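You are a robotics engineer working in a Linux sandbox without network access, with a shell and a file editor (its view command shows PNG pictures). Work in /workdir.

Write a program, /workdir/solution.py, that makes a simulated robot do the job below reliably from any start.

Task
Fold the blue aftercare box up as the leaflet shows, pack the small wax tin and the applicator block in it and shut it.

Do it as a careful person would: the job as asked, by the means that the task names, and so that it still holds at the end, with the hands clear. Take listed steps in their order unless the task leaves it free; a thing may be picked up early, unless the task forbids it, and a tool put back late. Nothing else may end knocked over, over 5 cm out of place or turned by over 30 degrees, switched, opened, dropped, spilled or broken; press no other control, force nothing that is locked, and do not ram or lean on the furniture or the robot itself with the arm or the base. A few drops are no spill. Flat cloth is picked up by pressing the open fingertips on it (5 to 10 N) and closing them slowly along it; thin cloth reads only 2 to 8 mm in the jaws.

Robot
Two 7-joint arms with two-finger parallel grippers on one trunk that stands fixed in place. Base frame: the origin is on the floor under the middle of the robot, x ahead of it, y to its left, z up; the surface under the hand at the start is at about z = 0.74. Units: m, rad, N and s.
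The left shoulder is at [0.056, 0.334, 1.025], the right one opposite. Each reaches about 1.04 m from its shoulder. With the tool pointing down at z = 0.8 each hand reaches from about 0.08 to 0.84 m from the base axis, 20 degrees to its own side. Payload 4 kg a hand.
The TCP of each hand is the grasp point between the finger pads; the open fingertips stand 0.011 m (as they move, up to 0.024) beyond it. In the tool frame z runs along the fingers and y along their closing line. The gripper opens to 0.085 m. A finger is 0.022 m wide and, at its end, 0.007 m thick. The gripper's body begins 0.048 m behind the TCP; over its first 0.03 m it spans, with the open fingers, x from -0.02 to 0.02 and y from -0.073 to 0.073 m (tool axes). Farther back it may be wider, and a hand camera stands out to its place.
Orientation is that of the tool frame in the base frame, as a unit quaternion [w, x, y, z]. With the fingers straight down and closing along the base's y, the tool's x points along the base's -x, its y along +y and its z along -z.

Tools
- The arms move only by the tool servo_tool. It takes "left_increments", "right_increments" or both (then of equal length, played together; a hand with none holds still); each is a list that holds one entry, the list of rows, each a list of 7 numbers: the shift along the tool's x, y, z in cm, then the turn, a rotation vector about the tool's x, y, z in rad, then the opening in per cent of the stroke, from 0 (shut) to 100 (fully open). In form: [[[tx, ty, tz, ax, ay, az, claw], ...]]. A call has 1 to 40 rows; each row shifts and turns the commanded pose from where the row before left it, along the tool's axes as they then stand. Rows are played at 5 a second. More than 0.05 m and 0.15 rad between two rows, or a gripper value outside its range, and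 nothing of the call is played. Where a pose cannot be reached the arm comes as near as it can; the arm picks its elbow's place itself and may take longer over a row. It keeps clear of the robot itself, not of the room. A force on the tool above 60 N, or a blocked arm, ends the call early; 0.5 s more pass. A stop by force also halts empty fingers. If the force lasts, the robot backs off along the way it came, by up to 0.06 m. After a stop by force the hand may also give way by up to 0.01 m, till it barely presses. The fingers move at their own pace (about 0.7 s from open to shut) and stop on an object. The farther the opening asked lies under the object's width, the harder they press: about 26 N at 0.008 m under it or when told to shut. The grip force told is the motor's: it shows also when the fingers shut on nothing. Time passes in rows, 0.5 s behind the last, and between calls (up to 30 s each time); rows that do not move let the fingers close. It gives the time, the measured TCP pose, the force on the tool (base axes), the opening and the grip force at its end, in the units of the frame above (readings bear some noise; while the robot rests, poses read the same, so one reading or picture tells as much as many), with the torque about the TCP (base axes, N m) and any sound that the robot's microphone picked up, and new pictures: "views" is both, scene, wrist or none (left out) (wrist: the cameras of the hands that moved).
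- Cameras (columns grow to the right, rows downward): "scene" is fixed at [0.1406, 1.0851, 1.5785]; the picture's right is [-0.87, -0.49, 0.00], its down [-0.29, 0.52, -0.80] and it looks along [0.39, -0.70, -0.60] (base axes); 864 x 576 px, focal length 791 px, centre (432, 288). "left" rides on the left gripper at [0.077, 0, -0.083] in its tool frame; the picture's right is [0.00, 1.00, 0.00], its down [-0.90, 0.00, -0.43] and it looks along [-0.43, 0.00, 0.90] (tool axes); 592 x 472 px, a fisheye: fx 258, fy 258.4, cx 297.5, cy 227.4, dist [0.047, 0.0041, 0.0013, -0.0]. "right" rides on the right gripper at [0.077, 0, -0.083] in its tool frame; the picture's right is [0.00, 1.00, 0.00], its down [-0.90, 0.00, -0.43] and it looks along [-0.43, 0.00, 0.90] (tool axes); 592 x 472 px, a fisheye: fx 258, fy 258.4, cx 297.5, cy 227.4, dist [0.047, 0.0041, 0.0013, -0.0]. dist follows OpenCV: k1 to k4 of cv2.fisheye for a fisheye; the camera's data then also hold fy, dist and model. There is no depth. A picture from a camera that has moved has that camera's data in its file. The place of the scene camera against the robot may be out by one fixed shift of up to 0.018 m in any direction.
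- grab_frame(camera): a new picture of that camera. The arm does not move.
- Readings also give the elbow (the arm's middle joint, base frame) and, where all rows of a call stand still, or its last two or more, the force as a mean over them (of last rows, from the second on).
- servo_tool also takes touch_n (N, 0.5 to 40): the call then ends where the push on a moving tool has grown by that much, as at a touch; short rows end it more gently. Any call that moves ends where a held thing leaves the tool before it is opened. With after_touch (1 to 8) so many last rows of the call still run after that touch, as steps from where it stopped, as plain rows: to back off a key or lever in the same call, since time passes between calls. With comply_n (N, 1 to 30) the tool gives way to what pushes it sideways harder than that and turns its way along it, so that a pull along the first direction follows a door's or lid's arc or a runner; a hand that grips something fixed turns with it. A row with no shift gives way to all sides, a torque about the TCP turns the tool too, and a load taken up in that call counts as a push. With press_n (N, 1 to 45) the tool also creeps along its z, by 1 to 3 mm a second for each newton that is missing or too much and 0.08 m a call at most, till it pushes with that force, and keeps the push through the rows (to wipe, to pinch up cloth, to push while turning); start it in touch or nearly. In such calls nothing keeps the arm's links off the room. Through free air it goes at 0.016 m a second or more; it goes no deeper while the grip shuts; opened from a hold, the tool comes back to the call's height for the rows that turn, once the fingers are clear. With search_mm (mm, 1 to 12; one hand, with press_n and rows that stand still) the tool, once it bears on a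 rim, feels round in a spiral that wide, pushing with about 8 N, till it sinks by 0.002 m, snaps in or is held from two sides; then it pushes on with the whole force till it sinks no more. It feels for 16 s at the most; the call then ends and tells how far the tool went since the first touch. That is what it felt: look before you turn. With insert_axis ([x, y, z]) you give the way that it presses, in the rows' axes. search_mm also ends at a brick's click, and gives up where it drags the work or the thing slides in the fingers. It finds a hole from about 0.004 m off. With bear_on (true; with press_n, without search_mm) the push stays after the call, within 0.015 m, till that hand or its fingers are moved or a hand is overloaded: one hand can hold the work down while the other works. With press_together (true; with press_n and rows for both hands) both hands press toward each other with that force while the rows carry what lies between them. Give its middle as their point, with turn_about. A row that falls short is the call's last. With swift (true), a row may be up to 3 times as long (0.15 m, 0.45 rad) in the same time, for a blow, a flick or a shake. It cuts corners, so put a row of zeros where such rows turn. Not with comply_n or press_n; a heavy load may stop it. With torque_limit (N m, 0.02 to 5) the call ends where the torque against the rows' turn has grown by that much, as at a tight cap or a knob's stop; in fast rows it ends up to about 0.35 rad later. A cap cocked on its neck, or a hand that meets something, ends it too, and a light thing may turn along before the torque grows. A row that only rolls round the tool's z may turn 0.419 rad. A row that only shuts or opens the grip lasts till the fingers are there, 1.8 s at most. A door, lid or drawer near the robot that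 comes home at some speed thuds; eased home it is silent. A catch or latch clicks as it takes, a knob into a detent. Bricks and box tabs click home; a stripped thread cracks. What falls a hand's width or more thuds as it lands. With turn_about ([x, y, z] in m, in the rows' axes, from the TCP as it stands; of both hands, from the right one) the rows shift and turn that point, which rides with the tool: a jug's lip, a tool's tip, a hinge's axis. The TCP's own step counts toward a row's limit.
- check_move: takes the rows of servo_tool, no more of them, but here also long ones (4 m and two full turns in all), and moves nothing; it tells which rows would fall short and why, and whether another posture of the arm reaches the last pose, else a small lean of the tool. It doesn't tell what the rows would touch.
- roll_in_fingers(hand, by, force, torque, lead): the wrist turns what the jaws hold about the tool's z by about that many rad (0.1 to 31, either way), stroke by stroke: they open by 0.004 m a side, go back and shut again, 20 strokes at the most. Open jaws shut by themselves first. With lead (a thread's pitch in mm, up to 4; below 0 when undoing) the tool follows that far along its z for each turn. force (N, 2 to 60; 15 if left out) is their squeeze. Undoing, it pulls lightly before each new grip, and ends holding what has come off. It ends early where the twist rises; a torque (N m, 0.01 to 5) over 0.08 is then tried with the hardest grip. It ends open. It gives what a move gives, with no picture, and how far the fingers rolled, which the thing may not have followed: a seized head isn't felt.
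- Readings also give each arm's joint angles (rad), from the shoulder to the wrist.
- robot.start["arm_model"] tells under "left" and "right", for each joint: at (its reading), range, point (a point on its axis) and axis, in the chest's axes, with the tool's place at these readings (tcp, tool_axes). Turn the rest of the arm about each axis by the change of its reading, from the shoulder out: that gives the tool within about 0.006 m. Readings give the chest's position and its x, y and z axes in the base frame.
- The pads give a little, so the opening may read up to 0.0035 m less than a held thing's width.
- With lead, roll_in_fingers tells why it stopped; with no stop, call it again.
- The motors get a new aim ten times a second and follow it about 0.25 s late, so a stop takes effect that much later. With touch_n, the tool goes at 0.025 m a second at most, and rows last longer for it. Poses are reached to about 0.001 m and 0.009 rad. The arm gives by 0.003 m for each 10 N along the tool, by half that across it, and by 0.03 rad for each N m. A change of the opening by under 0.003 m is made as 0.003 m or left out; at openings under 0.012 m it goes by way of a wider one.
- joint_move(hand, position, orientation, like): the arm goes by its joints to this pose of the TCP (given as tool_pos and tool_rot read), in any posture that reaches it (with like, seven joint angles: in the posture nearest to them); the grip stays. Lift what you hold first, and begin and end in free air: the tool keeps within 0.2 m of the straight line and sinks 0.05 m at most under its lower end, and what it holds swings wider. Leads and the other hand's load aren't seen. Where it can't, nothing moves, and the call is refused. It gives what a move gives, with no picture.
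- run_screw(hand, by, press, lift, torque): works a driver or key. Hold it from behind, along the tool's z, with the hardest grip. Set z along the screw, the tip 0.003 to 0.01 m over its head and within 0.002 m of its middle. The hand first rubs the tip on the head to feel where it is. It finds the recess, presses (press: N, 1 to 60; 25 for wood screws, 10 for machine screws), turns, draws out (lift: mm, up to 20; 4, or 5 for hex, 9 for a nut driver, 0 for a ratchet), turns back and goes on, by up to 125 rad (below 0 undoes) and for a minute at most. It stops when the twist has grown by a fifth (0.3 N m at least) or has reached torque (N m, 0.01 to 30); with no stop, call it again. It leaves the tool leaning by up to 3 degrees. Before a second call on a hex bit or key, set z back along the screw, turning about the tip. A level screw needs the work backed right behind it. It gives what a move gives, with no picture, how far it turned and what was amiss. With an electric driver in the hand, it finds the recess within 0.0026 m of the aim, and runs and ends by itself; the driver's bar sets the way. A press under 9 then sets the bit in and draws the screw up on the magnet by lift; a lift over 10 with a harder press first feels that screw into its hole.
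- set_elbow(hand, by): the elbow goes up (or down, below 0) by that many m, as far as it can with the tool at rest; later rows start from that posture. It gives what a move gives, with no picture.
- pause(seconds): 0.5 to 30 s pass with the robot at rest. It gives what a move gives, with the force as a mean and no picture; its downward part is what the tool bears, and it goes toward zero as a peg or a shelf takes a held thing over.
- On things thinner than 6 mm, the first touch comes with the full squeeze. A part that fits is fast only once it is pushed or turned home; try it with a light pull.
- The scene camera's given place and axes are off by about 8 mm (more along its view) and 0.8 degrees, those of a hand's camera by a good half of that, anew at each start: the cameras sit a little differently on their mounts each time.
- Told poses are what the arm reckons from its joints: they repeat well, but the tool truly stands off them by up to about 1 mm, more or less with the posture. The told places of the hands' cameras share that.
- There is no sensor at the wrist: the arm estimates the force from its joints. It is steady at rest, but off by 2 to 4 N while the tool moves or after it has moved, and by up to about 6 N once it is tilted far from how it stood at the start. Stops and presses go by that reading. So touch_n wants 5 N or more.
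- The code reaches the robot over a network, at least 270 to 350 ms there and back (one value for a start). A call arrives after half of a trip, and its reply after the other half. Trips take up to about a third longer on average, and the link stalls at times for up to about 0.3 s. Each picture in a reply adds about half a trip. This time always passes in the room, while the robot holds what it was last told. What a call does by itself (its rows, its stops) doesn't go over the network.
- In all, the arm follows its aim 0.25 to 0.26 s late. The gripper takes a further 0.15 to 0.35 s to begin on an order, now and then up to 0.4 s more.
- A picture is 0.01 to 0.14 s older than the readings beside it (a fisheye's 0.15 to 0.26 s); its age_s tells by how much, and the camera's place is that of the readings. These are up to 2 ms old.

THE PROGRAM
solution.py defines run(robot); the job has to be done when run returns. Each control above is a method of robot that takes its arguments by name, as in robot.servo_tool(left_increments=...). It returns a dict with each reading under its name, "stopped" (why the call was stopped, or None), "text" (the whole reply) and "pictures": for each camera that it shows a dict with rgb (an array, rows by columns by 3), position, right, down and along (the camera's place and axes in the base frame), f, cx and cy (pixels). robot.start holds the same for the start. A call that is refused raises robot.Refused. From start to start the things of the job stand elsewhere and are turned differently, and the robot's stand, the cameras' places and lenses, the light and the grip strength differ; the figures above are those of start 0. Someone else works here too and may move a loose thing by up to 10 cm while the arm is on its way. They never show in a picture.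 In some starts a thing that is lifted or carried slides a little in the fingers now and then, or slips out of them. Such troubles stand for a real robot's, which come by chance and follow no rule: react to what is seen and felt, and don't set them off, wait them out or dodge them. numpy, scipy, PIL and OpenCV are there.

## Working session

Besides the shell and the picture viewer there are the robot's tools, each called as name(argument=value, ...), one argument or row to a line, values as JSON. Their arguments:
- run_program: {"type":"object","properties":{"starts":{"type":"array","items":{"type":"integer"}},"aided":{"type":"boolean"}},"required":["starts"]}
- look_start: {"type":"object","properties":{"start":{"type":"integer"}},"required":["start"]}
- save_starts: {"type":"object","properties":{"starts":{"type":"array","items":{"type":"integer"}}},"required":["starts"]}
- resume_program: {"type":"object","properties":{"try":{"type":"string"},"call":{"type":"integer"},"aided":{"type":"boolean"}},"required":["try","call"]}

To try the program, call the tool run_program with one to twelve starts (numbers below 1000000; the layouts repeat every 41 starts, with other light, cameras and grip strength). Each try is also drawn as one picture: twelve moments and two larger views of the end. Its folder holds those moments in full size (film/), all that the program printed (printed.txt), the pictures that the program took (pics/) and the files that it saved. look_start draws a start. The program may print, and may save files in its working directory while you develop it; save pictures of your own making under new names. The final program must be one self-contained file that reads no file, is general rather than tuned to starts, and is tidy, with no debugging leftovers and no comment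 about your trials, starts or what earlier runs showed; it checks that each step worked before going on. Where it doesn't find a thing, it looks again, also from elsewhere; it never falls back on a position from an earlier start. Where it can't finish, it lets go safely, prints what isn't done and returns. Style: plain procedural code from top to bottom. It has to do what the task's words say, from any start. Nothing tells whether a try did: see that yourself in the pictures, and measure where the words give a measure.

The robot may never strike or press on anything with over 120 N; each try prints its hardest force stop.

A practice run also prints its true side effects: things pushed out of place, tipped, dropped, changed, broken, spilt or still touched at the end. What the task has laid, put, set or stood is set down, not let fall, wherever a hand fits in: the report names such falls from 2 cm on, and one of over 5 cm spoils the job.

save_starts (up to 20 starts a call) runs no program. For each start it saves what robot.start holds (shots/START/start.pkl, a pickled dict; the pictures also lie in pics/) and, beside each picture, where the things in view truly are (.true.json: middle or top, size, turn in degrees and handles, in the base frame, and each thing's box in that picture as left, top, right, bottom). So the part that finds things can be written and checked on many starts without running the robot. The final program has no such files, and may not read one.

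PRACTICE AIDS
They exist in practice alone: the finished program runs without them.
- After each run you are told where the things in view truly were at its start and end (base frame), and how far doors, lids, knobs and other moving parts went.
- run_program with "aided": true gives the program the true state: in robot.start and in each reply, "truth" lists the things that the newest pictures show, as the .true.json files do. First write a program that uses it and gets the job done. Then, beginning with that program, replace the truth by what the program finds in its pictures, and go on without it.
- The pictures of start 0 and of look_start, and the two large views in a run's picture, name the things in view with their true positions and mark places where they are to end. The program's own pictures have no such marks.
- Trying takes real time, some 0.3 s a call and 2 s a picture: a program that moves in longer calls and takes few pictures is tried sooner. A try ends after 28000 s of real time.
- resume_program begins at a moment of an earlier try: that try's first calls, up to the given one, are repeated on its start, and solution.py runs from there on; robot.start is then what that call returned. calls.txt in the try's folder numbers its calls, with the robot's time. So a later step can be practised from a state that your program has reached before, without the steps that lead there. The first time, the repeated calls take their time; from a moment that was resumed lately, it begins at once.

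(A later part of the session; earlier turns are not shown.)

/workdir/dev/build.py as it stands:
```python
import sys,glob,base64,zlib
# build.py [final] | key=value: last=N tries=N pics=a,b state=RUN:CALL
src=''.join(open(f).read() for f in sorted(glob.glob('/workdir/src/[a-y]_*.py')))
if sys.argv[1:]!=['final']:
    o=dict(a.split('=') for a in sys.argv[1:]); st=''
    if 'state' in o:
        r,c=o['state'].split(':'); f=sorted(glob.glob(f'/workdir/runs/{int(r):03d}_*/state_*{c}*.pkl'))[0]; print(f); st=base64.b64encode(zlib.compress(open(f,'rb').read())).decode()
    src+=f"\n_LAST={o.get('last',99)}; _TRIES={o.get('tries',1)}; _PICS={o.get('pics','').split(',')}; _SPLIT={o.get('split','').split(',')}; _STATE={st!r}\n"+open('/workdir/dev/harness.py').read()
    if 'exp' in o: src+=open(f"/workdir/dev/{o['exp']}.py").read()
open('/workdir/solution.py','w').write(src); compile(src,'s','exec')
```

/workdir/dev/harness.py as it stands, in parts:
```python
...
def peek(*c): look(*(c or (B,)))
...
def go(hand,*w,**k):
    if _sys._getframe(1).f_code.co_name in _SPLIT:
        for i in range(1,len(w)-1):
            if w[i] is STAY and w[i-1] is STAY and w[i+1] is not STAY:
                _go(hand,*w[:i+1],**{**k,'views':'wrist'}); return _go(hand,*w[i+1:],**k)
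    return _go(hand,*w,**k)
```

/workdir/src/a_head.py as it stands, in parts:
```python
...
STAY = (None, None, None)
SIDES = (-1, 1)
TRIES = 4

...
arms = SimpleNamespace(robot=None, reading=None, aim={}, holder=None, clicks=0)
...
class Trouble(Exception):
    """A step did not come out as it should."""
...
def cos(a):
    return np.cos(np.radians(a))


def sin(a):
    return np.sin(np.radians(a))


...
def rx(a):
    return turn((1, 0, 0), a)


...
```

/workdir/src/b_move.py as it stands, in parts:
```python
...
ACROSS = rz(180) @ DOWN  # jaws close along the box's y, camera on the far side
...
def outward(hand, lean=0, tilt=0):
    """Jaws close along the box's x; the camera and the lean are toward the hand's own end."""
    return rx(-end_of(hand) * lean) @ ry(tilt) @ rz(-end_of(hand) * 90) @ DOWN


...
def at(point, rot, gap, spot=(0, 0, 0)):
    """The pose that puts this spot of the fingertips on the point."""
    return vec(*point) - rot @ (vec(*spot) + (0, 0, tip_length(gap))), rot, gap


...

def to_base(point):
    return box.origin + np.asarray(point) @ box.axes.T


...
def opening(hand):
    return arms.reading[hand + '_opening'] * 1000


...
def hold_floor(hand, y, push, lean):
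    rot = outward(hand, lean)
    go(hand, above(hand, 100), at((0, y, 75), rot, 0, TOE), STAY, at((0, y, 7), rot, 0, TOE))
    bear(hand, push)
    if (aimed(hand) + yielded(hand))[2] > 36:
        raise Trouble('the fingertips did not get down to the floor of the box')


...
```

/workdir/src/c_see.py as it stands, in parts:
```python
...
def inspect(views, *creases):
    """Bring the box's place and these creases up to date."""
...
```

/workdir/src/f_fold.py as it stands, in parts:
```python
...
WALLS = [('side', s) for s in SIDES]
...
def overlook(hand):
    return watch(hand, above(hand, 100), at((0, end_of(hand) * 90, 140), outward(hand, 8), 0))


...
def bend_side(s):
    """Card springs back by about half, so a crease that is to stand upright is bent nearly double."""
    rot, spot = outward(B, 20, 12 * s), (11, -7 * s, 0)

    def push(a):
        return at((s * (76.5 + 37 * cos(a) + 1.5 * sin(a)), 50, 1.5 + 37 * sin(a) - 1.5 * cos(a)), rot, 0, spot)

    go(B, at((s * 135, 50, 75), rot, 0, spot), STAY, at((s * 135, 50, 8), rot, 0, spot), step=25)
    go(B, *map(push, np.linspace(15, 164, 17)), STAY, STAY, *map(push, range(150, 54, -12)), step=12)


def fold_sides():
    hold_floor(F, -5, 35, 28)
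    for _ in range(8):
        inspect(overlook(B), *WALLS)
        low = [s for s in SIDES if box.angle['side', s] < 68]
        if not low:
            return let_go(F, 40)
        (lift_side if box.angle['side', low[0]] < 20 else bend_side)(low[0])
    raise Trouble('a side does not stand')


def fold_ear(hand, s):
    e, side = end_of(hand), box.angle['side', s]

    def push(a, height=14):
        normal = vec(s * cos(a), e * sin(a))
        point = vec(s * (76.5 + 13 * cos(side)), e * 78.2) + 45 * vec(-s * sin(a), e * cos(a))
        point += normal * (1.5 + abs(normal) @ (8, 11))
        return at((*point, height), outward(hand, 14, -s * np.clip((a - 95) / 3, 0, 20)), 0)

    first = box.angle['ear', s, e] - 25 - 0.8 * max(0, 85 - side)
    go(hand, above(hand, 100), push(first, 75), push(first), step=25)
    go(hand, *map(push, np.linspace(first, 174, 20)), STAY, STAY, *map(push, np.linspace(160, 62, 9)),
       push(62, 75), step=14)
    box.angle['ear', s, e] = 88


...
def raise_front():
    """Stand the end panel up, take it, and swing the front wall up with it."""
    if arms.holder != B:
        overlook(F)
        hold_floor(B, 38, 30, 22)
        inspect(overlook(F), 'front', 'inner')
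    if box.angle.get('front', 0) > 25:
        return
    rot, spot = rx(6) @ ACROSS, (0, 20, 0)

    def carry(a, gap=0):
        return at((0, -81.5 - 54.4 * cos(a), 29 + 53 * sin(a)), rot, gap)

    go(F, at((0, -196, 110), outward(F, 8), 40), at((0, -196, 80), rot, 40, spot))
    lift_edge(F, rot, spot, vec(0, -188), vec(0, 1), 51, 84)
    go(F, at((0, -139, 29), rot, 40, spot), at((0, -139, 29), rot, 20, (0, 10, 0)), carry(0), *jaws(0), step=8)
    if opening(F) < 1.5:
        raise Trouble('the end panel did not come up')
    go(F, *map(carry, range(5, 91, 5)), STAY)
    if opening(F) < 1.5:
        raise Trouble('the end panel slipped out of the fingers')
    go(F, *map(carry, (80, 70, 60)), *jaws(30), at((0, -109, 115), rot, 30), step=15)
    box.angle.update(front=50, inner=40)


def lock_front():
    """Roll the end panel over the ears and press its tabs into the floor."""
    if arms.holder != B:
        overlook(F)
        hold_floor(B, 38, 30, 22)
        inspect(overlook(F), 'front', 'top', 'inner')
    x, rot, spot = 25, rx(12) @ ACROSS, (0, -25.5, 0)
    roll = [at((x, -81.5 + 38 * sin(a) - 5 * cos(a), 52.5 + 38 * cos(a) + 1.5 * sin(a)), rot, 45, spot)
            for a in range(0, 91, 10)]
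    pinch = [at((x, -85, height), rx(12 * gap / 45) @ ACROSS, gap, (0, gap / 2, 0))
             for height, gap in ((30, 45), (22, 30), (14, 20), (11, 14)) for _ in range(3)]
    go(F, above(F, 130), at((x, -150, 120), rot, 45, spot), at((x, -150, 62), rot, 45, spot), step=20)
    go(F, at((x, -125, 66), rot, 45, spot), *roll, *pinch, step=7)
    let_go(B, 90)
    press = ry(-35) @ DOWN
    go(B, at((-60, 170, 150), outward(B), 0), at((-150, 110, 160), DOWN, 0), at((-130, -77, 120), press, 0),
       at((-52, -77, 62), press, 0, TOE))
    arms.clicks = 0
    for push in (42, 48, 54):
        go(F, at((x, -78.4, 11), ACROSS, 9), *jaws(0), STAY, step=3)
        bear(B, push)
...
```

resume_program(
  try="059_start3",
  call=78,
  aided=true,
)

```text
start 3: the program ran to its end; ended at 283 s after 10 calls; force stops 0; side effects: care box is still touched; care box inner is still touched; picture: runs/060_start3/film.png
truly, at the start (base frame, m): blue aftercare box middle [0.661, 0.158, 0.741], turned 5.0 degrees; small wax tin middle [0.602, -0.151, 0.749], turned 171.0 degrees; blue aftercare box inside top [0.661, 0.16, 0.743], turned 5.0 degrees; applicator block middle [0.805, -0.206, 0.749], turned -46.0 degrees; blue aftercare box left back ear middle [0.549, 0.255, 0.741], turned to 0.0 degrees (shut 90.0, open 0.0); blue aftercare box left side middle [0.559, 0.149, 0.741], turned to -0.0 degrees (shut 90.0, open 0.0); blue aftercare box left lid wing middle [0.55, 0.361, 0.741], turned to 0.0 degrees (shut 90.0, open 0.0); blue aftercare box back wall middle [0.651, 0.265, 0.741], turned to -0.0 degrees (shut 90.0, open 0.0); blue aftercare box left front ear middle [0.569, 0.042, 0.741], turned to -0.0 degrees (shut 90.0, open 0.0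); blue aftercare box lid middle [0.642, 0.366, 0.741], turned to 0.0 degrees (shut 90.0, open 0.0); blue aftercare box front wall middle [0.67, 0.051, 0.741], turned to -0.0 degrees (shut 90.0, open 0.0); blue aftercare box inner wall middle [0.676, -0.006, 0.741], turned to 0.0 degrees (shut 90.0, open 0.0); blue aftercare box right back ear middle [0.753, 0.273, 0.741], turned to 0.0 degrees (shut 90.0, open 0.0); blue aftercare box wall top middle [0.673, 0.022, 0.741], turned to -0.0 degrees (shut 90.0, open 0.0); blue aftercare box right side middle [0.762, 0.167, 0.741], turned to -0.0 degrees (shut 90.0, open 0.0); blue aftercare box lid flap middle [0.633, 0.463, 0.741], turned to 0.0 degrees (shut 90.0, open 0.0)
truly, at the end (base frame, m): blue aftercare box middle [0.547, 0.13, 0.741], turned -6.0 degrees; small wax tin middle [0.602, -0.151, 0.749], turned 171.0 degrees; applicator block middle [0.805, -0.206, 0.749], turned -46.0 degrees; blue aftercare box inner wall middle [0.542, 0.08, 0.801], turned to 71.9 degrees (shut 90.0, open 0.0); blue aftercare box wall top middle [0.539, 0.055, 0.796], turned to 7.5 degrees (shut 90.0, open 0.0); blue aftercare box right front ear middle [0.599, 0.06, 0.773], turned to 117.0 degrees (shut 90.0, open 0.0); blue aftercare box front wall middle [0.539, 0.051, 0.767], turned to 95.5 degrees (shut 90.0, open 0.0); blue aftercare box left back ear middle [0.499, 0.214, 0.774], turned to 89.7 degrees (shut 90.0, open 0.0); blue aftercare box right back ear middle [0.611, 0.203, 0.774], turned to 89.1 degrees (shut 90.0, open 0.0); blue aftercare box back wall middle [0.558, 0.237, 0.741], turned to 0.0 degrees (shut 90.0, open 0.0); blue aftercare box left side middle [0.464, 0.138, 0.766], turned to 74.8 degrees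 (shut 90.0, open 0.0); blue aftercare box right side middle [0.63, 0.122, 0.766], turned to 73.7 degrees (shut 90.0, open 0.0); blue aftercare box left front ear middle [0.483, 0.07, 0.773], turned to 113.9 degrees (shut 90.0, open 0.0); blue aftercare box lid middle [0.568, 0.338, 0.741], turned to -0.0 degrees (shut 90.0, open 0.0); blue aftercare box left lid wing middle [0.477, 0.351, 0.742], turned to 0.0 degrees (shut 90.0, open 0.0); blue aftercare box right lid wing middle [0.66, 0.332, 0.742], turned to 0.0 degrees (shut 90.0, open 0.0)
truly, parts that move: blue aftercare box left back ear turns from 90 (shut) to 0 (open) degrees: 0 at the start, -25.9 to 168.2 on the way, 89.7 at the end; blue aftercare box left side turns from 90 (shut) to 0 (open) degrees: -0 at the start, -0 to 146.6 on the way, 74.8 at the end; blue aftercare box left lid wing turns from 90 (shut) to 0 (open) degrees: 0 at the start, 0 to 0 on the way, 0 at the end; blue aftercare box back wall turns from 90 (shut) to 0 (open) degrees: -0 at the start, -0 to -0 on the way, 0 at the end; blue aftercare box left front ear turns from 90 (shut) to 0 (open) degrees: -0 at the start, -26 to 170.3 on the way, 113.9 at the end; blue aftercare box lid turns from 90 (shut) to 0 (open) degrees: 0 at the start, 0 to 0 on the way, -0 at the end; blue aftercare box front wall turns from 90 (shut) to 0 (open) degrees: -0 at the start, -0 to 95.7 on the way, 95.5 at the end; blue aftercare box inner wall turns from 90 (shut) to 0 (open) degrees: 0 at the start, -3.5 to 81.8 on the way, 71.9 at the end
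The box is folded, packed and shut.
```

```bash
cd /workdir && dev/l
```

```text
/workdir/runs/060_start3
79 268s experiment F[25.5 -179.9 76.8] e[0.5 -0.8 0.8] f[0 -1 3] o44.9 hold[0.2 38.4][0 -1 32] 
 T front=14.0 top=6.3 inner=62.3 s-=70.6 e--=91.0 e-+=89.7 s+=68.8 e+-=90.3 e++=89.1 box[0.8 0.8 1. ] -0.6d t0
80 270s experiment F[25.9 -154 81.2] e[0.9 0 1.2] f[-1 -1 3] o44.9 hold[0.2 38.4][0 -1 32] 
 T front=20.2 top=8.8 inner=80.2 box[0.8 0.8 1. ] -0.6d t0
81 272s experiment F[25.6 -115.8 104.6] e[0.6 -0.2 0.1] f[0 -2 1] o44.9 hold[0.2 38.4][0 0 32] 
 T front=62.9 top=5.7 inner=56.5 box[0.8 0.8 1. ] -0.6d t0
82 274s experiment F[25.6 -106 103.8] e[0.6 -0.5 0.2] f[0 -1 2] o44.9 hold[0.2 38.4][0 -1 32] 
 T front=68.9 inner=57.6 box[0.8 0.8 1. ] -0.6d t0
83 276s experiment F[25.3 -96 100.1] e[0.3 -0.1 -0.1] f[-1 -1 2] o44.9 hold[0.2 38.4][0 -1 32] 
 T front=74.2 inner=61.6 box[0.8 0.8 1. ] -0.6d t0
84 277s experiment F[25.5 -86.8 94.6] e[0.5 0.5 0.2] f[-1 0 3] o44.9 hold[0.2 38.3][0 -1 32] 
 T front=79.0 top=7.0 inner=66.4 box[0.8 0.8 1. ] -0.6d t0
85 279s experiment F[25.9 -79.7 89.2] e[0.9 0.4 2.4] f[-1 1 6] o45.2 hold[0.2 38.3][0 -1 32] 
 T front=83.4 top=7.8 inner=69.9 e--=93.9 e+-=96.3 box[0.8 0.8 1. ] -0.6d t0
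86 280s experiment F[25.7 -71.5 84.3] e[0.7 3.7 6.5] f[-1 3 9] o45.6 hold[0.2 38.3][0 -1 32] 
 T front=90.5 s-=72.2 e--=105.1 s+=70.7 e+-=107.8 box[0.8 0.8 1. ] -0.6d t0
87 282s experiment F[26 -65.9 79.5] e[1 6.6 11.5] f[-2 5 15] o46.2 hold[0.2 38.3][0 -1 32] 
 T front=95.7 inner=70.8 s-=74.5 e--=113.7 s+=73.3 e+-=116.7 box[0.8 0.8 1. ] -0.6d t0
88 0s peek<experiment
 T inner=71.5 box[0.8 0.8 1. ] -0.6d t0
```

```bash
cd /workdir && cat > dev/x3.py <<'E'
def experiment():
    hold_floor(F, -5, 35, 28)
    inspect(overlook(B), *WALLS)
    for s in SIDES:
        rot, spot = outward(B, 20, 12 * s), (11, -7 * s, 0)
        def push(a):
            return at((s * (76.5 + 37 * cos(a) + 1.5 * sin(a)), 50, 1.5 + 37 * sin(a) - 1.5 * cos(a)), rot, 0, spot)
        go(B, at((s * 135, 50, 75), rot, 0, spot), STAY, at((s * 135, 50, 8), rot, 0, spot), step=25)
        for k in range(3):
            go(B, *map(push, np.linspace(45, 164, 12)), STAY, STAY, step=12,views='wrist')
            if s<0:
                for t in ([10],[30],[30,30])[k]: arms.robot.pause(seconds=t)
                peek()
            go(B,*map(push, range(150, 54, -12)), step=12,views='wrist')
        overlook(B)
E
python3 dev/build.py state=59:fold_back_ears exp=x3
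```

```text
/workdir/runs/059_start3/state_045_fold_back_ears.pkl
```

resume_program(
  try="059_start3",
  call=45,
  aided=true,
)

```text
start 3: the program ran to its end; ended at 312 s after 27 calls; force stops 0; side effects: care box is still touched; picture: runs/061_start3/film.png
truly, at the start (base frame, m): blue aftercare box middle [0.661, 0.158, 0.741], turned 5.0 degrees; small wax tin middle [0.602, -0.151, 0.749], turned 171.0 degrees; blue aftercare box inside top [0.661, 0.16, 0.743], turned 5.0 degrees; applicator block middle [0.805, -0.206, 0.749], turned -46.0 degrees; blue aftercare box left back ear middle [0.549, 0.255, 0.741], turned to 0.0 degrees (shut 90.0, open 0.0); blue aftercare box left side middle [0.559, 0.149, 0.741], turned to -0.0 degrees (shut 90.0, open 0.0); blue aftercare box left lid wing middle [0.55, 0.361, 0.741], turned to 0.0 degrees (shut 90.0, open 0.0); blue aftercare box back wall middle [0.651, 0.265, 0.741], turned to -0.0 degrees (shut 90.0, open 0.0); blue aftercare box left front ear middle [0.569, 0.042, 0.741], turned to -0.0 degrees (shut 90.0, open 0.0); blue aftercare box lid middle [0.642, 0.366, 0.741], turned to 0.0 degrees (shut 90.0, open 0.0); blue aftercare box front wall middle [0.67, 0.051, 0.741], turned to -0.0 degrees (shut 90.0, open 0.0); blue aftercare box inner wall middle [0.676, -0.006, 0.741], turned to 0.0 degrees (shut 90.0, open 0.0); blue aftercare box right back ear middle [0.753, 0.273, 0.741], turned to 0.0 degrees (shut 90.0, open 0.0); blue aftercare box wall top middle [0.673, 0.022, 0.741], turned to -0.0 degrees (shut 90.0, open 0.0); blue aftercare box right side middle [0.762, 0.167, 0.741], turned to -0.0 degrees (shut 90.0, open 0.0); blue aftercare box lid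 flap middle [0.633, 0.463, 0.741], turned to 0.0 degrees (shut 90.0, open 0.0)
truly, at the end (base frame, m): blue aftercare box middle [0.548, 0.13, 0.741], turned -6.0 degrees; small wax tin middle [0.602, -0.151, 0.749], turned 171.0 degrees; blue aftercare box inside top [0.548, 0.131, 0.743], turned -6.0 degrees; applicator block middle [0.805, -0.206, 0.749], turned -46.0 degrees; blue aftercare box left side middle [0.473, 0.138, 0.767], turned to 93.8 degrees (shut 90.0, open 0.0); blue aftercare box right side middle [0.626, 0.121, 0.767], turned to 84.7 degrees (shut 90.0, open 0.0); blue aftercare box front wall middle [0.536, 0.023, 0.742], turned to 0.0 degrees (shut 90.0, open 0.0); blue aftercare box back wall middle [0.559, 0.236, 0.741], turned to 0.0 degrees (shut 90.0, open 0.0); blue aftercare box left front ear middle [0.445, 0.039, 0.768], turned to -37.0 degrees (shut 90.0, open 0.0); blue aftercare box right front ear middle [0.62, 0.014, 0.766], turned to -10.2 degrees (shut 90.0, open 0.0); blue aftercare box wall top middle [0.533, -0.006, 0.742], turned to -0.0 degrees (shut 90.0, open 0.0); blue aftercare box left back ear middle [0.467, 0.24, 0.768], turned to -37.0 degrees (shut 90.0, open 0.0); blue aftercare box right back ear middle [0.643, 0.226, 0.766], turned to -10.2 degrees (shut 90.0, open 0.0); blue aftercare box inner wall middle [0.53, -0.034, 0.742], turned to -0.0 degrees (shut 90.0, open 0.0); blue aftercare box lid middle [0.571, 0.338, 0.741], turned to -0.0 degrees (shut 90.0, open 0.0); blue aftercare box left lid wing middle [0.48, 0.351, 0.742], turned to 0.0 degrees (shut 90.0, open 0.0)
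truly, parts that move: blue aftercare box left back ear turns from 90 (shut) to 0 (open) degrees: 0 at the start, -65.8 to 0 on the way, -37 at the end; blue aftercare box left side turns from 90 (shut) to 0 (open) degrees: -0 at the start, -0 to 156.9 on the way, 93.8 at the end; blue aftercare box left lid wing turns from 90 (shut) to 0 (open) degrees: 0 at the start, 0 to 0 on the way, 0 at the end; blue aftercare box back wall turns from 90 (shut) to 0 (open) degrees: -0 at the start, -0 to -0 on the way, 0 at the end; blue aftercare box left front ear turns from 90 (shut) to 0 (open) degrees: -0 at the start, -65.8 to -0 on the way, -37 at the end; blue aftercare box lid turns from 90 (shut) to 0 (open) degrees: 0 at the start, 0 to 0 on the way, -0 at the end; blue aftercare box front wall turns from 90 (shut) to 0 (open) degrees: -0 at the start, -0 to 0.1 on the way, 0 at the end; blue aftercare box inner wall turns from 90 (shut) to 0 (open) degrees: 0 at the start, 0 to 0 on the way, -0 at the end
The box is folded, packed and shut.
```

```bash
cd /workdir && dev/l | grep -E "^ T" | cut -c1-60
```

```text
 T s-=77.1 e--=-13.4 e-+=-13.4 s+=75.1 e+-=-4.9 e++=-4.8 box
 T s-=149.6 e--=-37.0 e-+=-37.0 box[0.6 -1.5 1. ] -0.8d t0
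 T s-=156.7 e--=-65.1 e-+=-65.0 box[0.6 -1.5 1. ] -0.8d t0
 T s-=93.4 e--=-36.0 e-+=-36.0 box[0.6 -1.5 1. ] -0.8d t0
 T s-=156.0 e--=-62.6 e-+=-62.6 box[0.6 -1.5 1. ] -0.8d t0
 T s-=156.9 e--=-65.8 e-+=-65.8 box[1.6 -1.4 1. ] -0.8d t0
 T s-=93.8 e--=-37.1 e-+=-37.1 box[1.6 -1.4 1. ] -0.8d t0
 T s-=155.6 e--=-61.5 e-+=-61.5 box[1.6 -1.4 1. ] -0.8d t0
 T s-=156.4 e--=-64.5 e-+=-64.4 box[1.6 -1.4 1. ] -0.8d t0
 T s-=93.8 e--=-37.0 e-+=-37.0 box[1.6 -1.4 1. ] -0.8d t0
 T box[1.6 -1.4 1. ] -0.8d t0
 T s+=144.1 e+-=-20.3 e++=-20.3 box[1.6 -1.4 1. ] -0.8d t0
 T s+=80.6 e+-=-8.0 e++=-8.0 box[1.6 -1.4 1. ] -0.8d t0
 T s+=145.0 e+-=-23.2 e++=-23.1 box[1.6 -1.4 1. ] -0.8d t0
 T s+=83.3 e+-=-9.4 e++=-9.4 box[1.6 -1.4 1. ] -0.8d t0
 T s+=145.5 e+-=-24.6 e++=-24.5 box[1.6 -1.4 1. ] -0.8d t0
 T s+=84.8 e+-=-10.2 e++=-10.2 box[1.6 -1.4 1. ] -0.8d t0
 T box[1.6 -1.4 1. ] -0.8d t0
```

```bash
cd /workdir && python3 - <<'E'
p='src/a_head.py'; s=open(p).read()
s=s.replace('''SIDES = (-1, 1)
''','''SETTING = [STAY] * 18  # a bent crease takes a few seconds to set
SIDES = (-1, 1)
''')
open(p,'w').write(s)
p='src/f_fold.py'; s=open(p).read()
s=s.replace("np.linspace(15, 164, 17)), STAY, STAY, *map(push, range(150, 54, -12))","np.linspace(15, 163 + 3 * s, 17)), *SETTING, *map(push, range(150, 64, -12))")
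s=s.replace("np.linspace(first, 174, 20)), STAY, STAY, *map(push, np.linspace(160, 62, 9))","np.linspace(first, 163, 18)), *SETTING, *map(push, np.linspace(150, 62, 8))")
s=s.replace("go(F, *map(carry, range(5, 91, 5)), STAY)","go(F, *map(carry, range(5, 91, 5)), *SETTING)")
s=s.replace("at((x, -150, 120), rot, 45, spot), at((x, -150, 62), rot, 45, spot), step=20)","at((x, -172, 120), rot, 45, spot), at((x, -172, 52), rot, 45, spot),\n       at((x, -145, 55), rot, 45, spot), step=20)")
s=s.replace("box.angle['side', s] < 68","box.angle['side', s] < 80")
open(p,'w').write(s)
E
python3 dev/build.py state=56:fold_sides split=bend_wing,fold_flap pics=lock_front,raise_front
```

```text
/workdir/runs/056_start3/state_018_fold_sides.pkl
```

resume_program(
  try="056_start3",
  call=18,
  aided=true,
)

```text
start 3: the program ran to its end; ended at 441 s after 98 calls; force stops 0; side effects: none; picture: runs/062_start3/film.png
truly, at the start (base frame, m): blue aftercare box middle [0.661, 0.158, 0.741], turned 5.0 degrees; small wax tin middle [0.602, -0.151, 0.749], turned 171.0 degrees; blue aftercare box inside top [0.661, 0.16, 0.743], turned 5.0 degrees; applicator block middle [0.805, -0.206, 0.749], turned -46.0 degrees; blue aftercare box left back ear middle [0.549, 0.255, 0.741], turned to 0.0 degrees (shut 90.0, open 0.0); blue aftercare box left side middle [0.559, 0.149, 0.741], turned to -0.0 degrees (shut 90.0, open 0.0); blue aftercare box left lid wing middle [0.55, 0.361, 0.741], turned to 0.0 degrees (shut 90.0, open 0.0); blue aftercare box back wall middle [0.651, 0.265, 0.741], turned to -0.0 degrees (shut 90.0, open 0.0); blue aftercare box left front ear middle [0.569, 0.042, 0.741], turned to -0.0 degrees (shut 90.0, open 0.0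); blue aftercare box lid middle [0.642, 0.366, 0.741], turned to 0.0 degrees (shut 90.0, open 0.0); blue aftercare box front wall middle [0.67, 0.051, 0.741], turned to -0.0 degrees (shut 90.0, open 0.0); blue aftercare box inner wall middle [0.676, -0.006, 0.741], turned to 0.0 degrees (shut 90.0, open 0.0); blue aftercare box right back ear middle [0.753, 0.273, 0.741], turned to 0.0 degrees (shut 90.0, open 0.0); blue aftercare box wall top middle [0.673, 0.022, 0.741], turned to -0.0 degrees (shut 90.0, open 0.0); blue aftercare box right side middle [0.762, 0.167, 0.741], turned to -0.0 degrees (shut 90.0, open 0.0); blue aftercare box lid flap middle [0.633, 0.463, 0.741], turned to 0.0 degrees (shut 90.0, open 0.0)
truly, at the end (base frame, m): blue aftercare box middle [0.54, 0.144, 0.742], turned -6.0 degrees; small wax tin middle [0.602, -0.151, 0.749], turned 171.0 degrees; blue aftercare box inside top [0.54, 0.146, 0.743], turned -6.0 degrees; applicator block middle [0.805, -0.206, 0.749], turned -46.0 degrees; blue aftercare box inner wall middle [0.529, 0.038, 0.81], turned to 62.4 degrees (shut 90.0, open 0.0); blue aftercare box wall top middle [0.528, 0.029, 0.784], turned to 1.3 degrees (shut 90.0, open 0.0); blue aftercare box right front ear middle [0.583, 0.06, 0.771], turned to 88.6 degrees (shut 90.0, open 0.0); blue aftercare box front wall middle [0.53, 0.047, 0.762], turned to 51.4 degrees (shut 90.0, open 0.0); blue aftercare box left front ear middle [0.481, 0.071, 0.771], turned to 89.0 degrees (shut 90.0, open 0.0); blue aftercare box right side middle [0.62, 0.136, 0.767], turned to 81.4 degrees (shut 90.0, open 0.0); blue aftercare box left side middle [0.461, 0.153, 0.767], turned to 82.4 degrees (shut 90.0, open 0.0); blue aftercare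 box left back ear middle [0.497, 0.228, 0.771], turned to 88.5 degrees (shut 90.0, open 0.0); blue aftercare box right back ear middle [0.601, 0.218, 0.771], turned to 87.7 degrees (shut 90.0, open 0.0); blue aftercare box back wall middle [0.552, 0.251, 0.741], turned to -0.0 degrees (shut 90.0, open 0.0); blue aftercare box left lid wing middle [0.472, 0.365, 0.742], turned to 0.0 degrees (shut 90.0, open 0.0); blue aftercare box lid middle [0.563, 0.352, 0.741], turned to 0.0 degrees (shut 90.0, open 0.0)
truly, parts that move: blue aftercare box left back ear turns from 90 (shut) to 0 (open) degrees: 0 at the start, -11.4 to 109.2 on the way, 88.5 at the end; blue aftercare box left side turns from 90 (shut) to 0 (open) degrees: -0 at the start, -0 to 112.6 on the way, 82.4 at the end; blue aftercare box left lid wing turns from 90 (shut) to 0 (open) degrees: 0 at the start, 0 to 0 on the way, 0 at the end; blue aftercare box back wall turns from 90 (shut) to 0 (open) degrees: -0 at the start, -1.3 to -0 on the way, -0 at the end; blue aftercare box left front ear turns from 90 (shut) to 0 (open) degrees: -0 at the start, -11.4 to 109.5 on the way, 89 at the end; blue aftercare box lid turns from 90 (shut) to 0 (open) degrees: 0 at the start, -0.3 to 0.1 on the way, 0 at the end; blue aftercare box front wall turns from 90 (shut) to 0 (open) degrees: -0 at the start, -0 to 91.1 on the way, 51.4 at the end; blue aftercare box inner wall turns from 90 (shut) to 0 (open) degrees: 0 at the start, -2.6 to 105.8 on the way, 62.4 at the end
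Trying to roll the front wall over and lock it: the tabs did not click home
Not done: roll the front wall over and lock it; raise the back wall; fold the wings; fold the flap; pack the tin; pack the block; shut the lid
```

```bash
cd /workdir && dev/l | grep -v -E "hold_floor|clear_hands|overlook|let_go|lift_side|bend_side|fold_ear" | sed 's/<[a-z_]*//'
```

```text
/workdir/runs/062_start3
== fold_sides at call 18 [546. 131.8] -5.5 [-1.6 -0.9 11.4 0.4 0.3 0.2] [-1.3 4. -8.3 -0.1 0.2 -0.3]
 T box[0. -0.8 1. ] -0.5d t0
 SEE box[-0.1 -1.1 1. ] -0.4d t0 s- 0/0 s+ 0/0
 T s-=36.2 box[3. -1.8 1. ] -0.4d t0
 SEE box[0.2 0.1 1. ] -0.3d t0 s- 37/36 s+ -0/0
 T s-=81.9 e--=-11.4 e-+=-11.4 box[0.2 0.1 1. ] -0.3d t0
 SEE box[0.1 -0.4 1. ] -0.2d t0 s- 83/82 s+ -0/0
 T s+=36.5 box[-1.9 -0.6 1. ] -0.2d t0
 SEE box[-0.2 -0.9 1. ] -0.7d t0 s- 83/82 s+ 36/36
 T s+=81.0 e+-=-8.9 e++=-8.9 box[-0.2 -0.9 1. ] -0.7d t0
 SEE box[-1. -1.4 1. ] -0.9d t0 s- 82/82 s+ 82/81
== fold_back_ears at call 45 [548.2 131.3] -5.1
 T box[-1. -1.4 1. ] -0.9d t0
 SEE box[0.1 -0. 1. ] -0.7d t0 s- 83/82 s+ 81/81 e-+ -11/-11 e++ -9/-9
 T s-=76.6 e-+=88.7 s+=75.3 e++=87.9 box[0.1 -0. 1. ] -0.7d t0
 SEE box[0.3 -0.8 1. ] -0.6d t0 s- 78/77 s+ 75/75 e-+ 93/89 e++ 101/88
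== fold_front_ears at call 58 [546.7 130.8] -5.4
 T box[0.4 -1.8 1. ] -0.6d t0
 SEE box[0.7 -0.5 1. ] -0.5d t0 s- 78/76 s+ 76/75 e-- -11/-11 e+- -8/-9
 T s-=77.0 e--=89.9 e+-=89.5 box[0.7 -0.5 1. ] -0.5d t0
 SEE box[1. 0.1 1. ] -0.6d t0 s- 78/77 s+ 76/76 e-- 92/90 e+- 90/90
== raise_front at call 70 [546. 129.] -5.4
71 254s raise_front F[0.4 -178.1 101.1] e[0.4 0.1 -1.3] f[-1 0 1] o40.1 hold[-0.7 39.2][0 -2 32] 
 T box[1. 0.1 1. ] -0.6d t0
72 257s lift_edge F[0.4 -179.7 25 ] e[0.4 -0.5 5.6] f[-3 -2 13] o40.5 hold[-0.7 39.2][0 -2 31] 
73 259s lift_edge F[0.4 -174.8 25.1] e[0.4 -0.6 -0.5] f[0 -2 3] o40.1 hold[-0.7 39.2][0 -2 32] 
74 262s lift_edge F[0.5 -168.1 24.6] e[0.5 -11.8 -1.7] f[-2 -17 6] o42.2 hold[-0.6 39.1][-2 6 33] 
75 266s lift_edge F[-0.2 -121.2 69.6] e[-0.2 -0.8 -0.8] f[-2 -2 2] o40.1 hold[-0.5 39.9][1 -2 31] 
76 269s raise_front F[0.7 -141.9 50.9] e[0.7 -3.5 -2 ] f[0 -5 0] o2.7 hold[-0.6 40.2][1 -1 31] 
 T front=1.7 top=7.3 inner=76.0 box[0.9 1.1 1. ] -0.6d t0
77 277s raise_front F[0.8 -84.5 106.3] e[0.8 -0.5 0.4] f[0 -3 4] o2.7 hold[-0.5 40.5][1 -1 31] 
 T front=89.9 top=-2.6 inner=-2.6 box[0.8 2.1 1. ] -0.6d t0
78 281s raise_front F[0.2 -111.9 134.9] e[0.2 -0.6 -1.7] f[-1 1 0] o29.9 hold[-0.5 40.5][1 -1 32] 
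 T front=48.7 top=0.8 inner=22.0 box[0.8 2.1 1. ] -0.6d t0
== lock_front at call 78 [546. 129.] -5.4
79 285s lock_front F[25.5 -174.3 67.5] e[0.5 -0.3 -1.5] f[0 0 0] o44.9 hold[-0.5 40.5][1 -1 32] 
 T box[0.8 2.1 1. ] -0.6d t0
80 293s lock_front F[28.5 -73.9 52.3] e[3.5 5.6 17.7] f[-2 0 24] o35.4 hold[-0.6 40.6][1 -1 31] 
 T front=91.1 top=7.6 inner=85.7 s-=78.6 e--=94.0 s+=78.6 e+-=94.0 box[0.8 2.1 1. ] -0.6d t0
82 305s lock_front B[-148.3 47.8 170.3] e[-0.3 0.1 1.1] f[-1 -1 2] o0.0 
 T front=88.2 inner=100.0 back=-1.1 s-=80.9 e--=89.2 s+=80.9 e+-=89.2 box[0.8 2.1 3. ] -0.6d t1
83 308s lock_front B[-57 -77.9 88.7] e[-0.3 -0.9 0.7] f[0 0 3] o0.0 
 T inner=100.8 box[0.8 2.1 3. ] -0.6d t1
84 315s lock_front F[28.6 -75.9 44.5] e[3.6 2.5 10 ] f[0 -1 15] o35.4 
 T inner=103.7 back=-0.1 s-=81.6 s+=81.6 box[0.8 2.1 2. ] -0.6d t0
85 318s bear B[-57.3 -77.5 85.4] e[5.2 -3.5 21 ] f[1 0 36] o0.0 
86 319s bear B[-57.5 -77.5 85.2] e[6.4 -4.5 25.5] f[1 -1 42] o0.0 
87 326s lock_front F[28.4 -76.9 44 ] e[3.4 1.5 9.5] f[1 -1 3] o35.4 hold[-57.5 -77.5][0 -1 43] 
 T front=87.8 top=10.5 inner=103.2 back=-1.1 s-=82.1 s+=82.1 box[0.8 2.1 3. ] -0.6d t1
88 333s lock_front F[28.3 -76.9 44 ] e[3.3 1.5 9.5] f[1 -1 3] o35.4 hold[-57.5 -77.5][0 -1 43] 
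 T box[0.8 2.1 3. ] -0.6d t1
89 340s lock_front F[28.3 -76.9 44 ] e[3.3 1.5 9.5] f[0 -1 3] o35.4 hold[-57.5 -77.5][0 -2 42] 
 T box[0.8 2.1 2. ] -0.6d t1
91 343s lock_front B[-56.2 -76.8 88.9] e[0.5 0.2 0.9] f[0 1 4] o0.0 
 T top=9.8 back=-0.1 box[0.8 2.1 2. ] -0.6d t0
92 354s lock_front F[28.1 -76.5 44.1] e[3.1 1.9 9.6] f[-1 -1 4] o35.4 
 T box[0.8 2.1 2. ] -0.6d t0
93 357s bear B[-57.5 -77.4 85.1] e[5.1 -3.4 21.1] f[-1 0 38] o0.0 
94 359s bear B[-57.6 -77.8 84.9] e[6.7 -3.7 25.7] f[-2 1 47] o0.0 
95 365s lock_front F[28.5 -77.5 44.2] e[3.5 0.9 9.7] f[-1 -3 4] o35.4 hold[-57.5 -78 ][0 0 46] 
 T top=11.0 back=-1.3 s-=82.9 s+=82.9 box[0.8 2.1 3. ] 0.4d t1
96 372s lock_front F[28.5 -77.5 44.2] e[3.5 0.9 9.7] f[-1 -3 4] o35.4 hold[-57.4 -78.2][0 0 46] 
 T box[0.8 2.1 3. ] 0.4d t1
97 378s lock_front F[28.6 -77.5 44.2] e[3.6 0.9 9.7] f[-1 -3 4] o35.4 hold[-57.4 -78.3][0 -1 46] 
 T box[-0.2 3. 3. ] 0.4d t1
99 381s lock_front B[-56.6 -77.6 88.9] e[0.2 -0.6 0.9] f[-1 -1 4] o0.0 
 T top=9.7 inner=104.9 back=-0.0 box[0.7 4.1 2. ] 0.4d t0
100 393s lock_front F[28.7 -76.4 44.2] e[3.7 2 9.7] f[-1 -2 4] o35.4 
 T box[0.7 4.1 2. ] 0.4d t0
101 396s bear B[-57 -77.7 85.3] e[5.5 -3.8 21.3] f[-2 -1 35] o0.0 
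102 397s bear B[-57.2 -77.9 85.1] e[7.2 -4.3 25.4] f[-2 0 42] o0.0 
103 404s lock_front F[28.7 -76.9 44.1] e[3.7 1.5 9.6] f[0 -2 3] o35.4 hold[-57.3 -78 ][-2 0 42] 
 T top=10.5 back=-0.9 box[-0.3 4. 2. ] 0.4d t1
104 410s lock_front F[28.7 -76.9 44.1] e[3.7 1.5 9.6] f[0 -2 3] o35.4 hold[-57.3 -78.1][-2 -1 42] 
 T box[-0.3 4. 2. ] 0.4d t1
105 417s lock_front F[28.6 -76.8 44.1] e[3.6 1.6 9.6] f[0 -2 3] o35.4 hold[-57.3 -78.1][-2 0 42] 
 T box[-0.3 4. 2. ] 0.4d t1
107 420s lock_front B[-56.2 -77.9 89.4] e[0.5 -0.9 1.4] f[0 0 4] o0.0 
 T top=9.8 inner=105.8 back=-0.1 box[-0.4 5. 2. ] 0.4d t0
108 422s lock_front F[28.5 -75.6 47.3] e[3.5 2.8 -62.7] f[0 -2 4] o34.7 LEFT 5
 T front=86.5 top=8.3 inner=100.5 s-=82.5 s+=82.4 box[-0.4 5. 2. ] 0.4d t0
109 425s lock_front F[24.8 -78.7 109.1] e[-0.2 -0.3 -0.9] f[0 1 0] o29.6 
 T front=77.0 top=4.6 inner=80.7 s+=81.5 box[-3.6 6.7 1. ] 0.4d t0
110 433s lock_front B[-69.4 149.5 171.9] e[0.6 -0.5 1.4] f[0 -2 2] o40.1 
 T front=63.4 top=2.8 inner=73.6 box[-7.3 13.4 2. ] -0.6d t0
== TROUBLE the tabs did not click home
```

```bash
cd /workdir && python3 - <<'E'
p='src/a_head.py'; s=open(p).read()
s=s.replace('''SETTING = [STAY] * 18  # a bent crease takes a few seconds to set
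''','')
open(p,'w').write(s)
p='src/b_move.py'; s=open(p).read()
s=s.replace('''def to_base(''','''def dwell(seconds):
    """Keep still; a bent crease takes some seconds to set."""
    return [STAY] * (5 * seconds)


def to_base(''')
open(p,'w').write(s)
p='src/f_fold.py'; s=open(p).read()
s=s.replace("17)), *SETTING,","17)), *dwell(11),")
s=s.replace("np.linspace(first, 163, 18)), *SETTING,","np.linspace(first, 163, 18)), *dwell(7),")
s=s.replace("range(5, 91, 5)), *SETTING)","range(5, 91, 5)), *dwell(4))")
s=s.replace('''    roll = [at((x, -81.5 + 38 * sin(a) - 5 * cos(a), 52.5 + 38 * cos(a) + 1.5 * sin(a)), rot, 45, spot)
            for a in range(0, 91, 10)]
    pinch = [at((x, -85, height), rx(12 * gap / 45) @ ACROSS, gap, (0, gap / 2, 0))
             for height, gap in ((30, 45), (22, 30), (14, 20), (11, 14)) for _ in range(3)]
''','''    roll = [at((x, -81.5 + 31 * sin(a) - 5 * cos(a), 54 + 36 * cos(a)), rot, 45, spot) for a in range(0, 91, 10)]
    pinch = [at((x, y, z), rx(12 * gap / 45) @ ACROSS, gap, (0, -gap / 2, 0))
             for y, z, gap in ((-53, 44, 42), (-55, 34, 33), (-60, 25, 26), (-65, 16, 20), (-71, 11, 14))
             for _ in range(3)]
''')
s=s.replace("go(F, at((x, -125, 66), rot, 45, spot), *roll, *pinch, step=7)","""go(F, at((x, -125, 66), rot, 45, spot), *roll, step=7)
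    for i in range(0,15,3): go(F, *pinch[i:i+3], step=7) #DBG
    if opening(F) > 18:
        raise Trouble('the end panel did not roll over')""")
open(p,'w').write(s)
E
python3 dev/build.py state=56:fold_sides split=bend_wing,fold_flap pics=lock_front
```

```text
/workdir/runs/056_start3/state_018_fold_sides.pkl
```

resume_program(
  try="056_start3",
  call=18,
  aided=true,
)

```text
start 3: the program ran to its end; ended at 521 s after 123 calls; force stops 0; side effects: none; picture: runs/063_start3/film.png
truly, at the start (base frame, m): blue aftercare box middle [0.661, 0.158, 0.741], turned 5.0 degrees; small wax tin middle [0.602, -0.151, 0.749], turned 171.0 degrees; blue aftercare box inside top [0.661, 0.16, 0.743], turned 5.0 degrees; applicator block middle [0.805, -0.206, 0.749], turned -46.0 degrees; blue aftercare box left back ear middle [0.549, 0.255, 0.741], turned to 0.0 degrees (shut 90.0, open 0.0); blue aftercare box left side middle [0.559, 0.149, 0.741], turned to -0.0 degrees (shut 90.0, open 0.0); blue aftercare box left lid wing middle [0.55, 0.361, 0.741], turned to 0.0 degrees (shut 90.0, open 0.0); blue aftercare box back wall middle [0.651, 0.265, 0.741], turned to -0.0 degrees (shut 90.0, open 0.0); blue aftercare box left front ear middle [0.569, 0.042, 0.741], turned to -0.0 degrees (shut 90.0, open 0.0); blue aftercare box lid middle [0.642, 0.366, 0.741], turned to 0.0 degrees (shut 90.0, open 0.0); blue aftercare box front wall middle [0.67, 0.051, 0.741], turned to -0.0 degrees (shut 90.0, open 0.0); blue aftercare box inner wall middle [0.676, -0.006, 0.741], turned to 0.0 degrees (shut 90.0, open 0.0); blue aftercare box right back ear middle [0.753, 0.273, 0.741], turned to 0.0 degrees (shut 90.0, open 0.0); blue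 aftercare box wall top middle [0.673, 0.022, 0.741], turned to -0.0 degrees (shut 90.0, open 0.0); blue aftercare box right side middle [0.762, 0.167, 0.741], turned to -0.0 degrees (shut 90.0, open 0.0); blue aftercare box lid flap middle [0.633, 0.463, 0.741], turned to 0.0 degrees (shut 90.0, open 0.0)
truly, at the end (base frame, m): blue aftercare box middle [0.548, 0.132, 0.741], turned -6.0 degrees; small wax tin middle [0.602, -0.151, 0.749], turned 171.0 degrees; blue aftercare box inside top [0.548, 0.134, 0.743], turned -6.0 degrees; applicator block middle [0.805, -0.206, 0.749], turned -46.0 degrees; blue aftercare box wall top middle [0.54, 0.054, 0.793], turned to 84.2 degrees (shut 90.0, open 0.0); blue aftercare box inner wall middle [0.54, 0.058, 0.768], turned to 95.0 degrees (shut 90.0, open 0.0); blue aftercare box front wall middle [0.54, 0.05, 0.767], turned to 89.5 degrees (shut 90.0, open 0.0); blue aftercare box left front ear middle [0.493, 0.059, 0.768], turned to 89.6 degrees (shut 90.0, open 0.0); blue aftercare box right front ear middle [0.587, 0.049, 0.768], turned to 89.6 degrees (shut 90.0, open 0.0); blue aftercare box left side middle [0.471, 0.139, 0.767], turned to 89.0 degrees (shut 90.0, open 0.0); blue aftercare box right side middle [0.624, 0.124, 0.767], turned to 89.0 degrees (shut 90.0, open 0.0); blue aftercare box left back ear middle [0.507, 0.213, 0.767], turned to 92.3 degrees (shut 90.0, open 0.0); blue aftercare box right back ear middle [0.603, 0.204, 0.767], turned to 92.0 degrees (shut 90.0, open 0.0); blue aftercare box lid flap middle [0.572, 0.379, 0.891], turned to 0.1 degrees (shut 90.0, open 0.0); blue aftercare box back wall middle [0.558, 0.235, 0.754], turned to 29.8 degrees (shut 90.0, open 0.0); blue aftercare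 box left lid wing middle [0.492, 0.306, 0.837], turned to 88.4 degrees (shut 90.0, open 0.0)
truly, parts that move: blue aftercare box left back ear turns from 90 (shut) to 0 (open) degrees: 0 at the start, -30.9 to 157.1 on the way, 92.3 at the end; blue aftercare box left side turns from 90 (shut) to 0 (open) degrees: -0 at the start, -0 to 147.6 on the way, 89 at the end; blue aftercare box left lid wing turns from 90 (shut) to 0 (open) degrees: 0 at the start, 0 to 167.4 on the way, 88.4 at the end; blue aftercare box back wall turns from 90 (shut) to 0 (open) degrees: -0 at the start, -0.7 to 61.5 on the way, 29.8 at the end; blue aftercare box left front ear turns from 90 (shut) to 0 (open) degrees: -0 at the start, -31 to 159.7 on the way, 89.6 at the end; blue aftercare box lid turns from 90 (shut) to 0 (open) degrees: 0 at the start, -0.1 to 42.4 on the way, 15.5 at the end; blue aftercare box front wall turns from 90 (shut) to 0 (open) degrees: -0 at the start, -0 to 91.8 on the way, 89.5 at the end; blue aftercare box inner wall turns from 90 (shut) to 0 (open) degrees: 0 at the start, -2.4 to 126.3 on the way, 95 at the end
Trying to fold the wings: a wing does not stay folded
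Not done: fold the wings; fold the flap; pack the tin; pack the block; shut the lid
```

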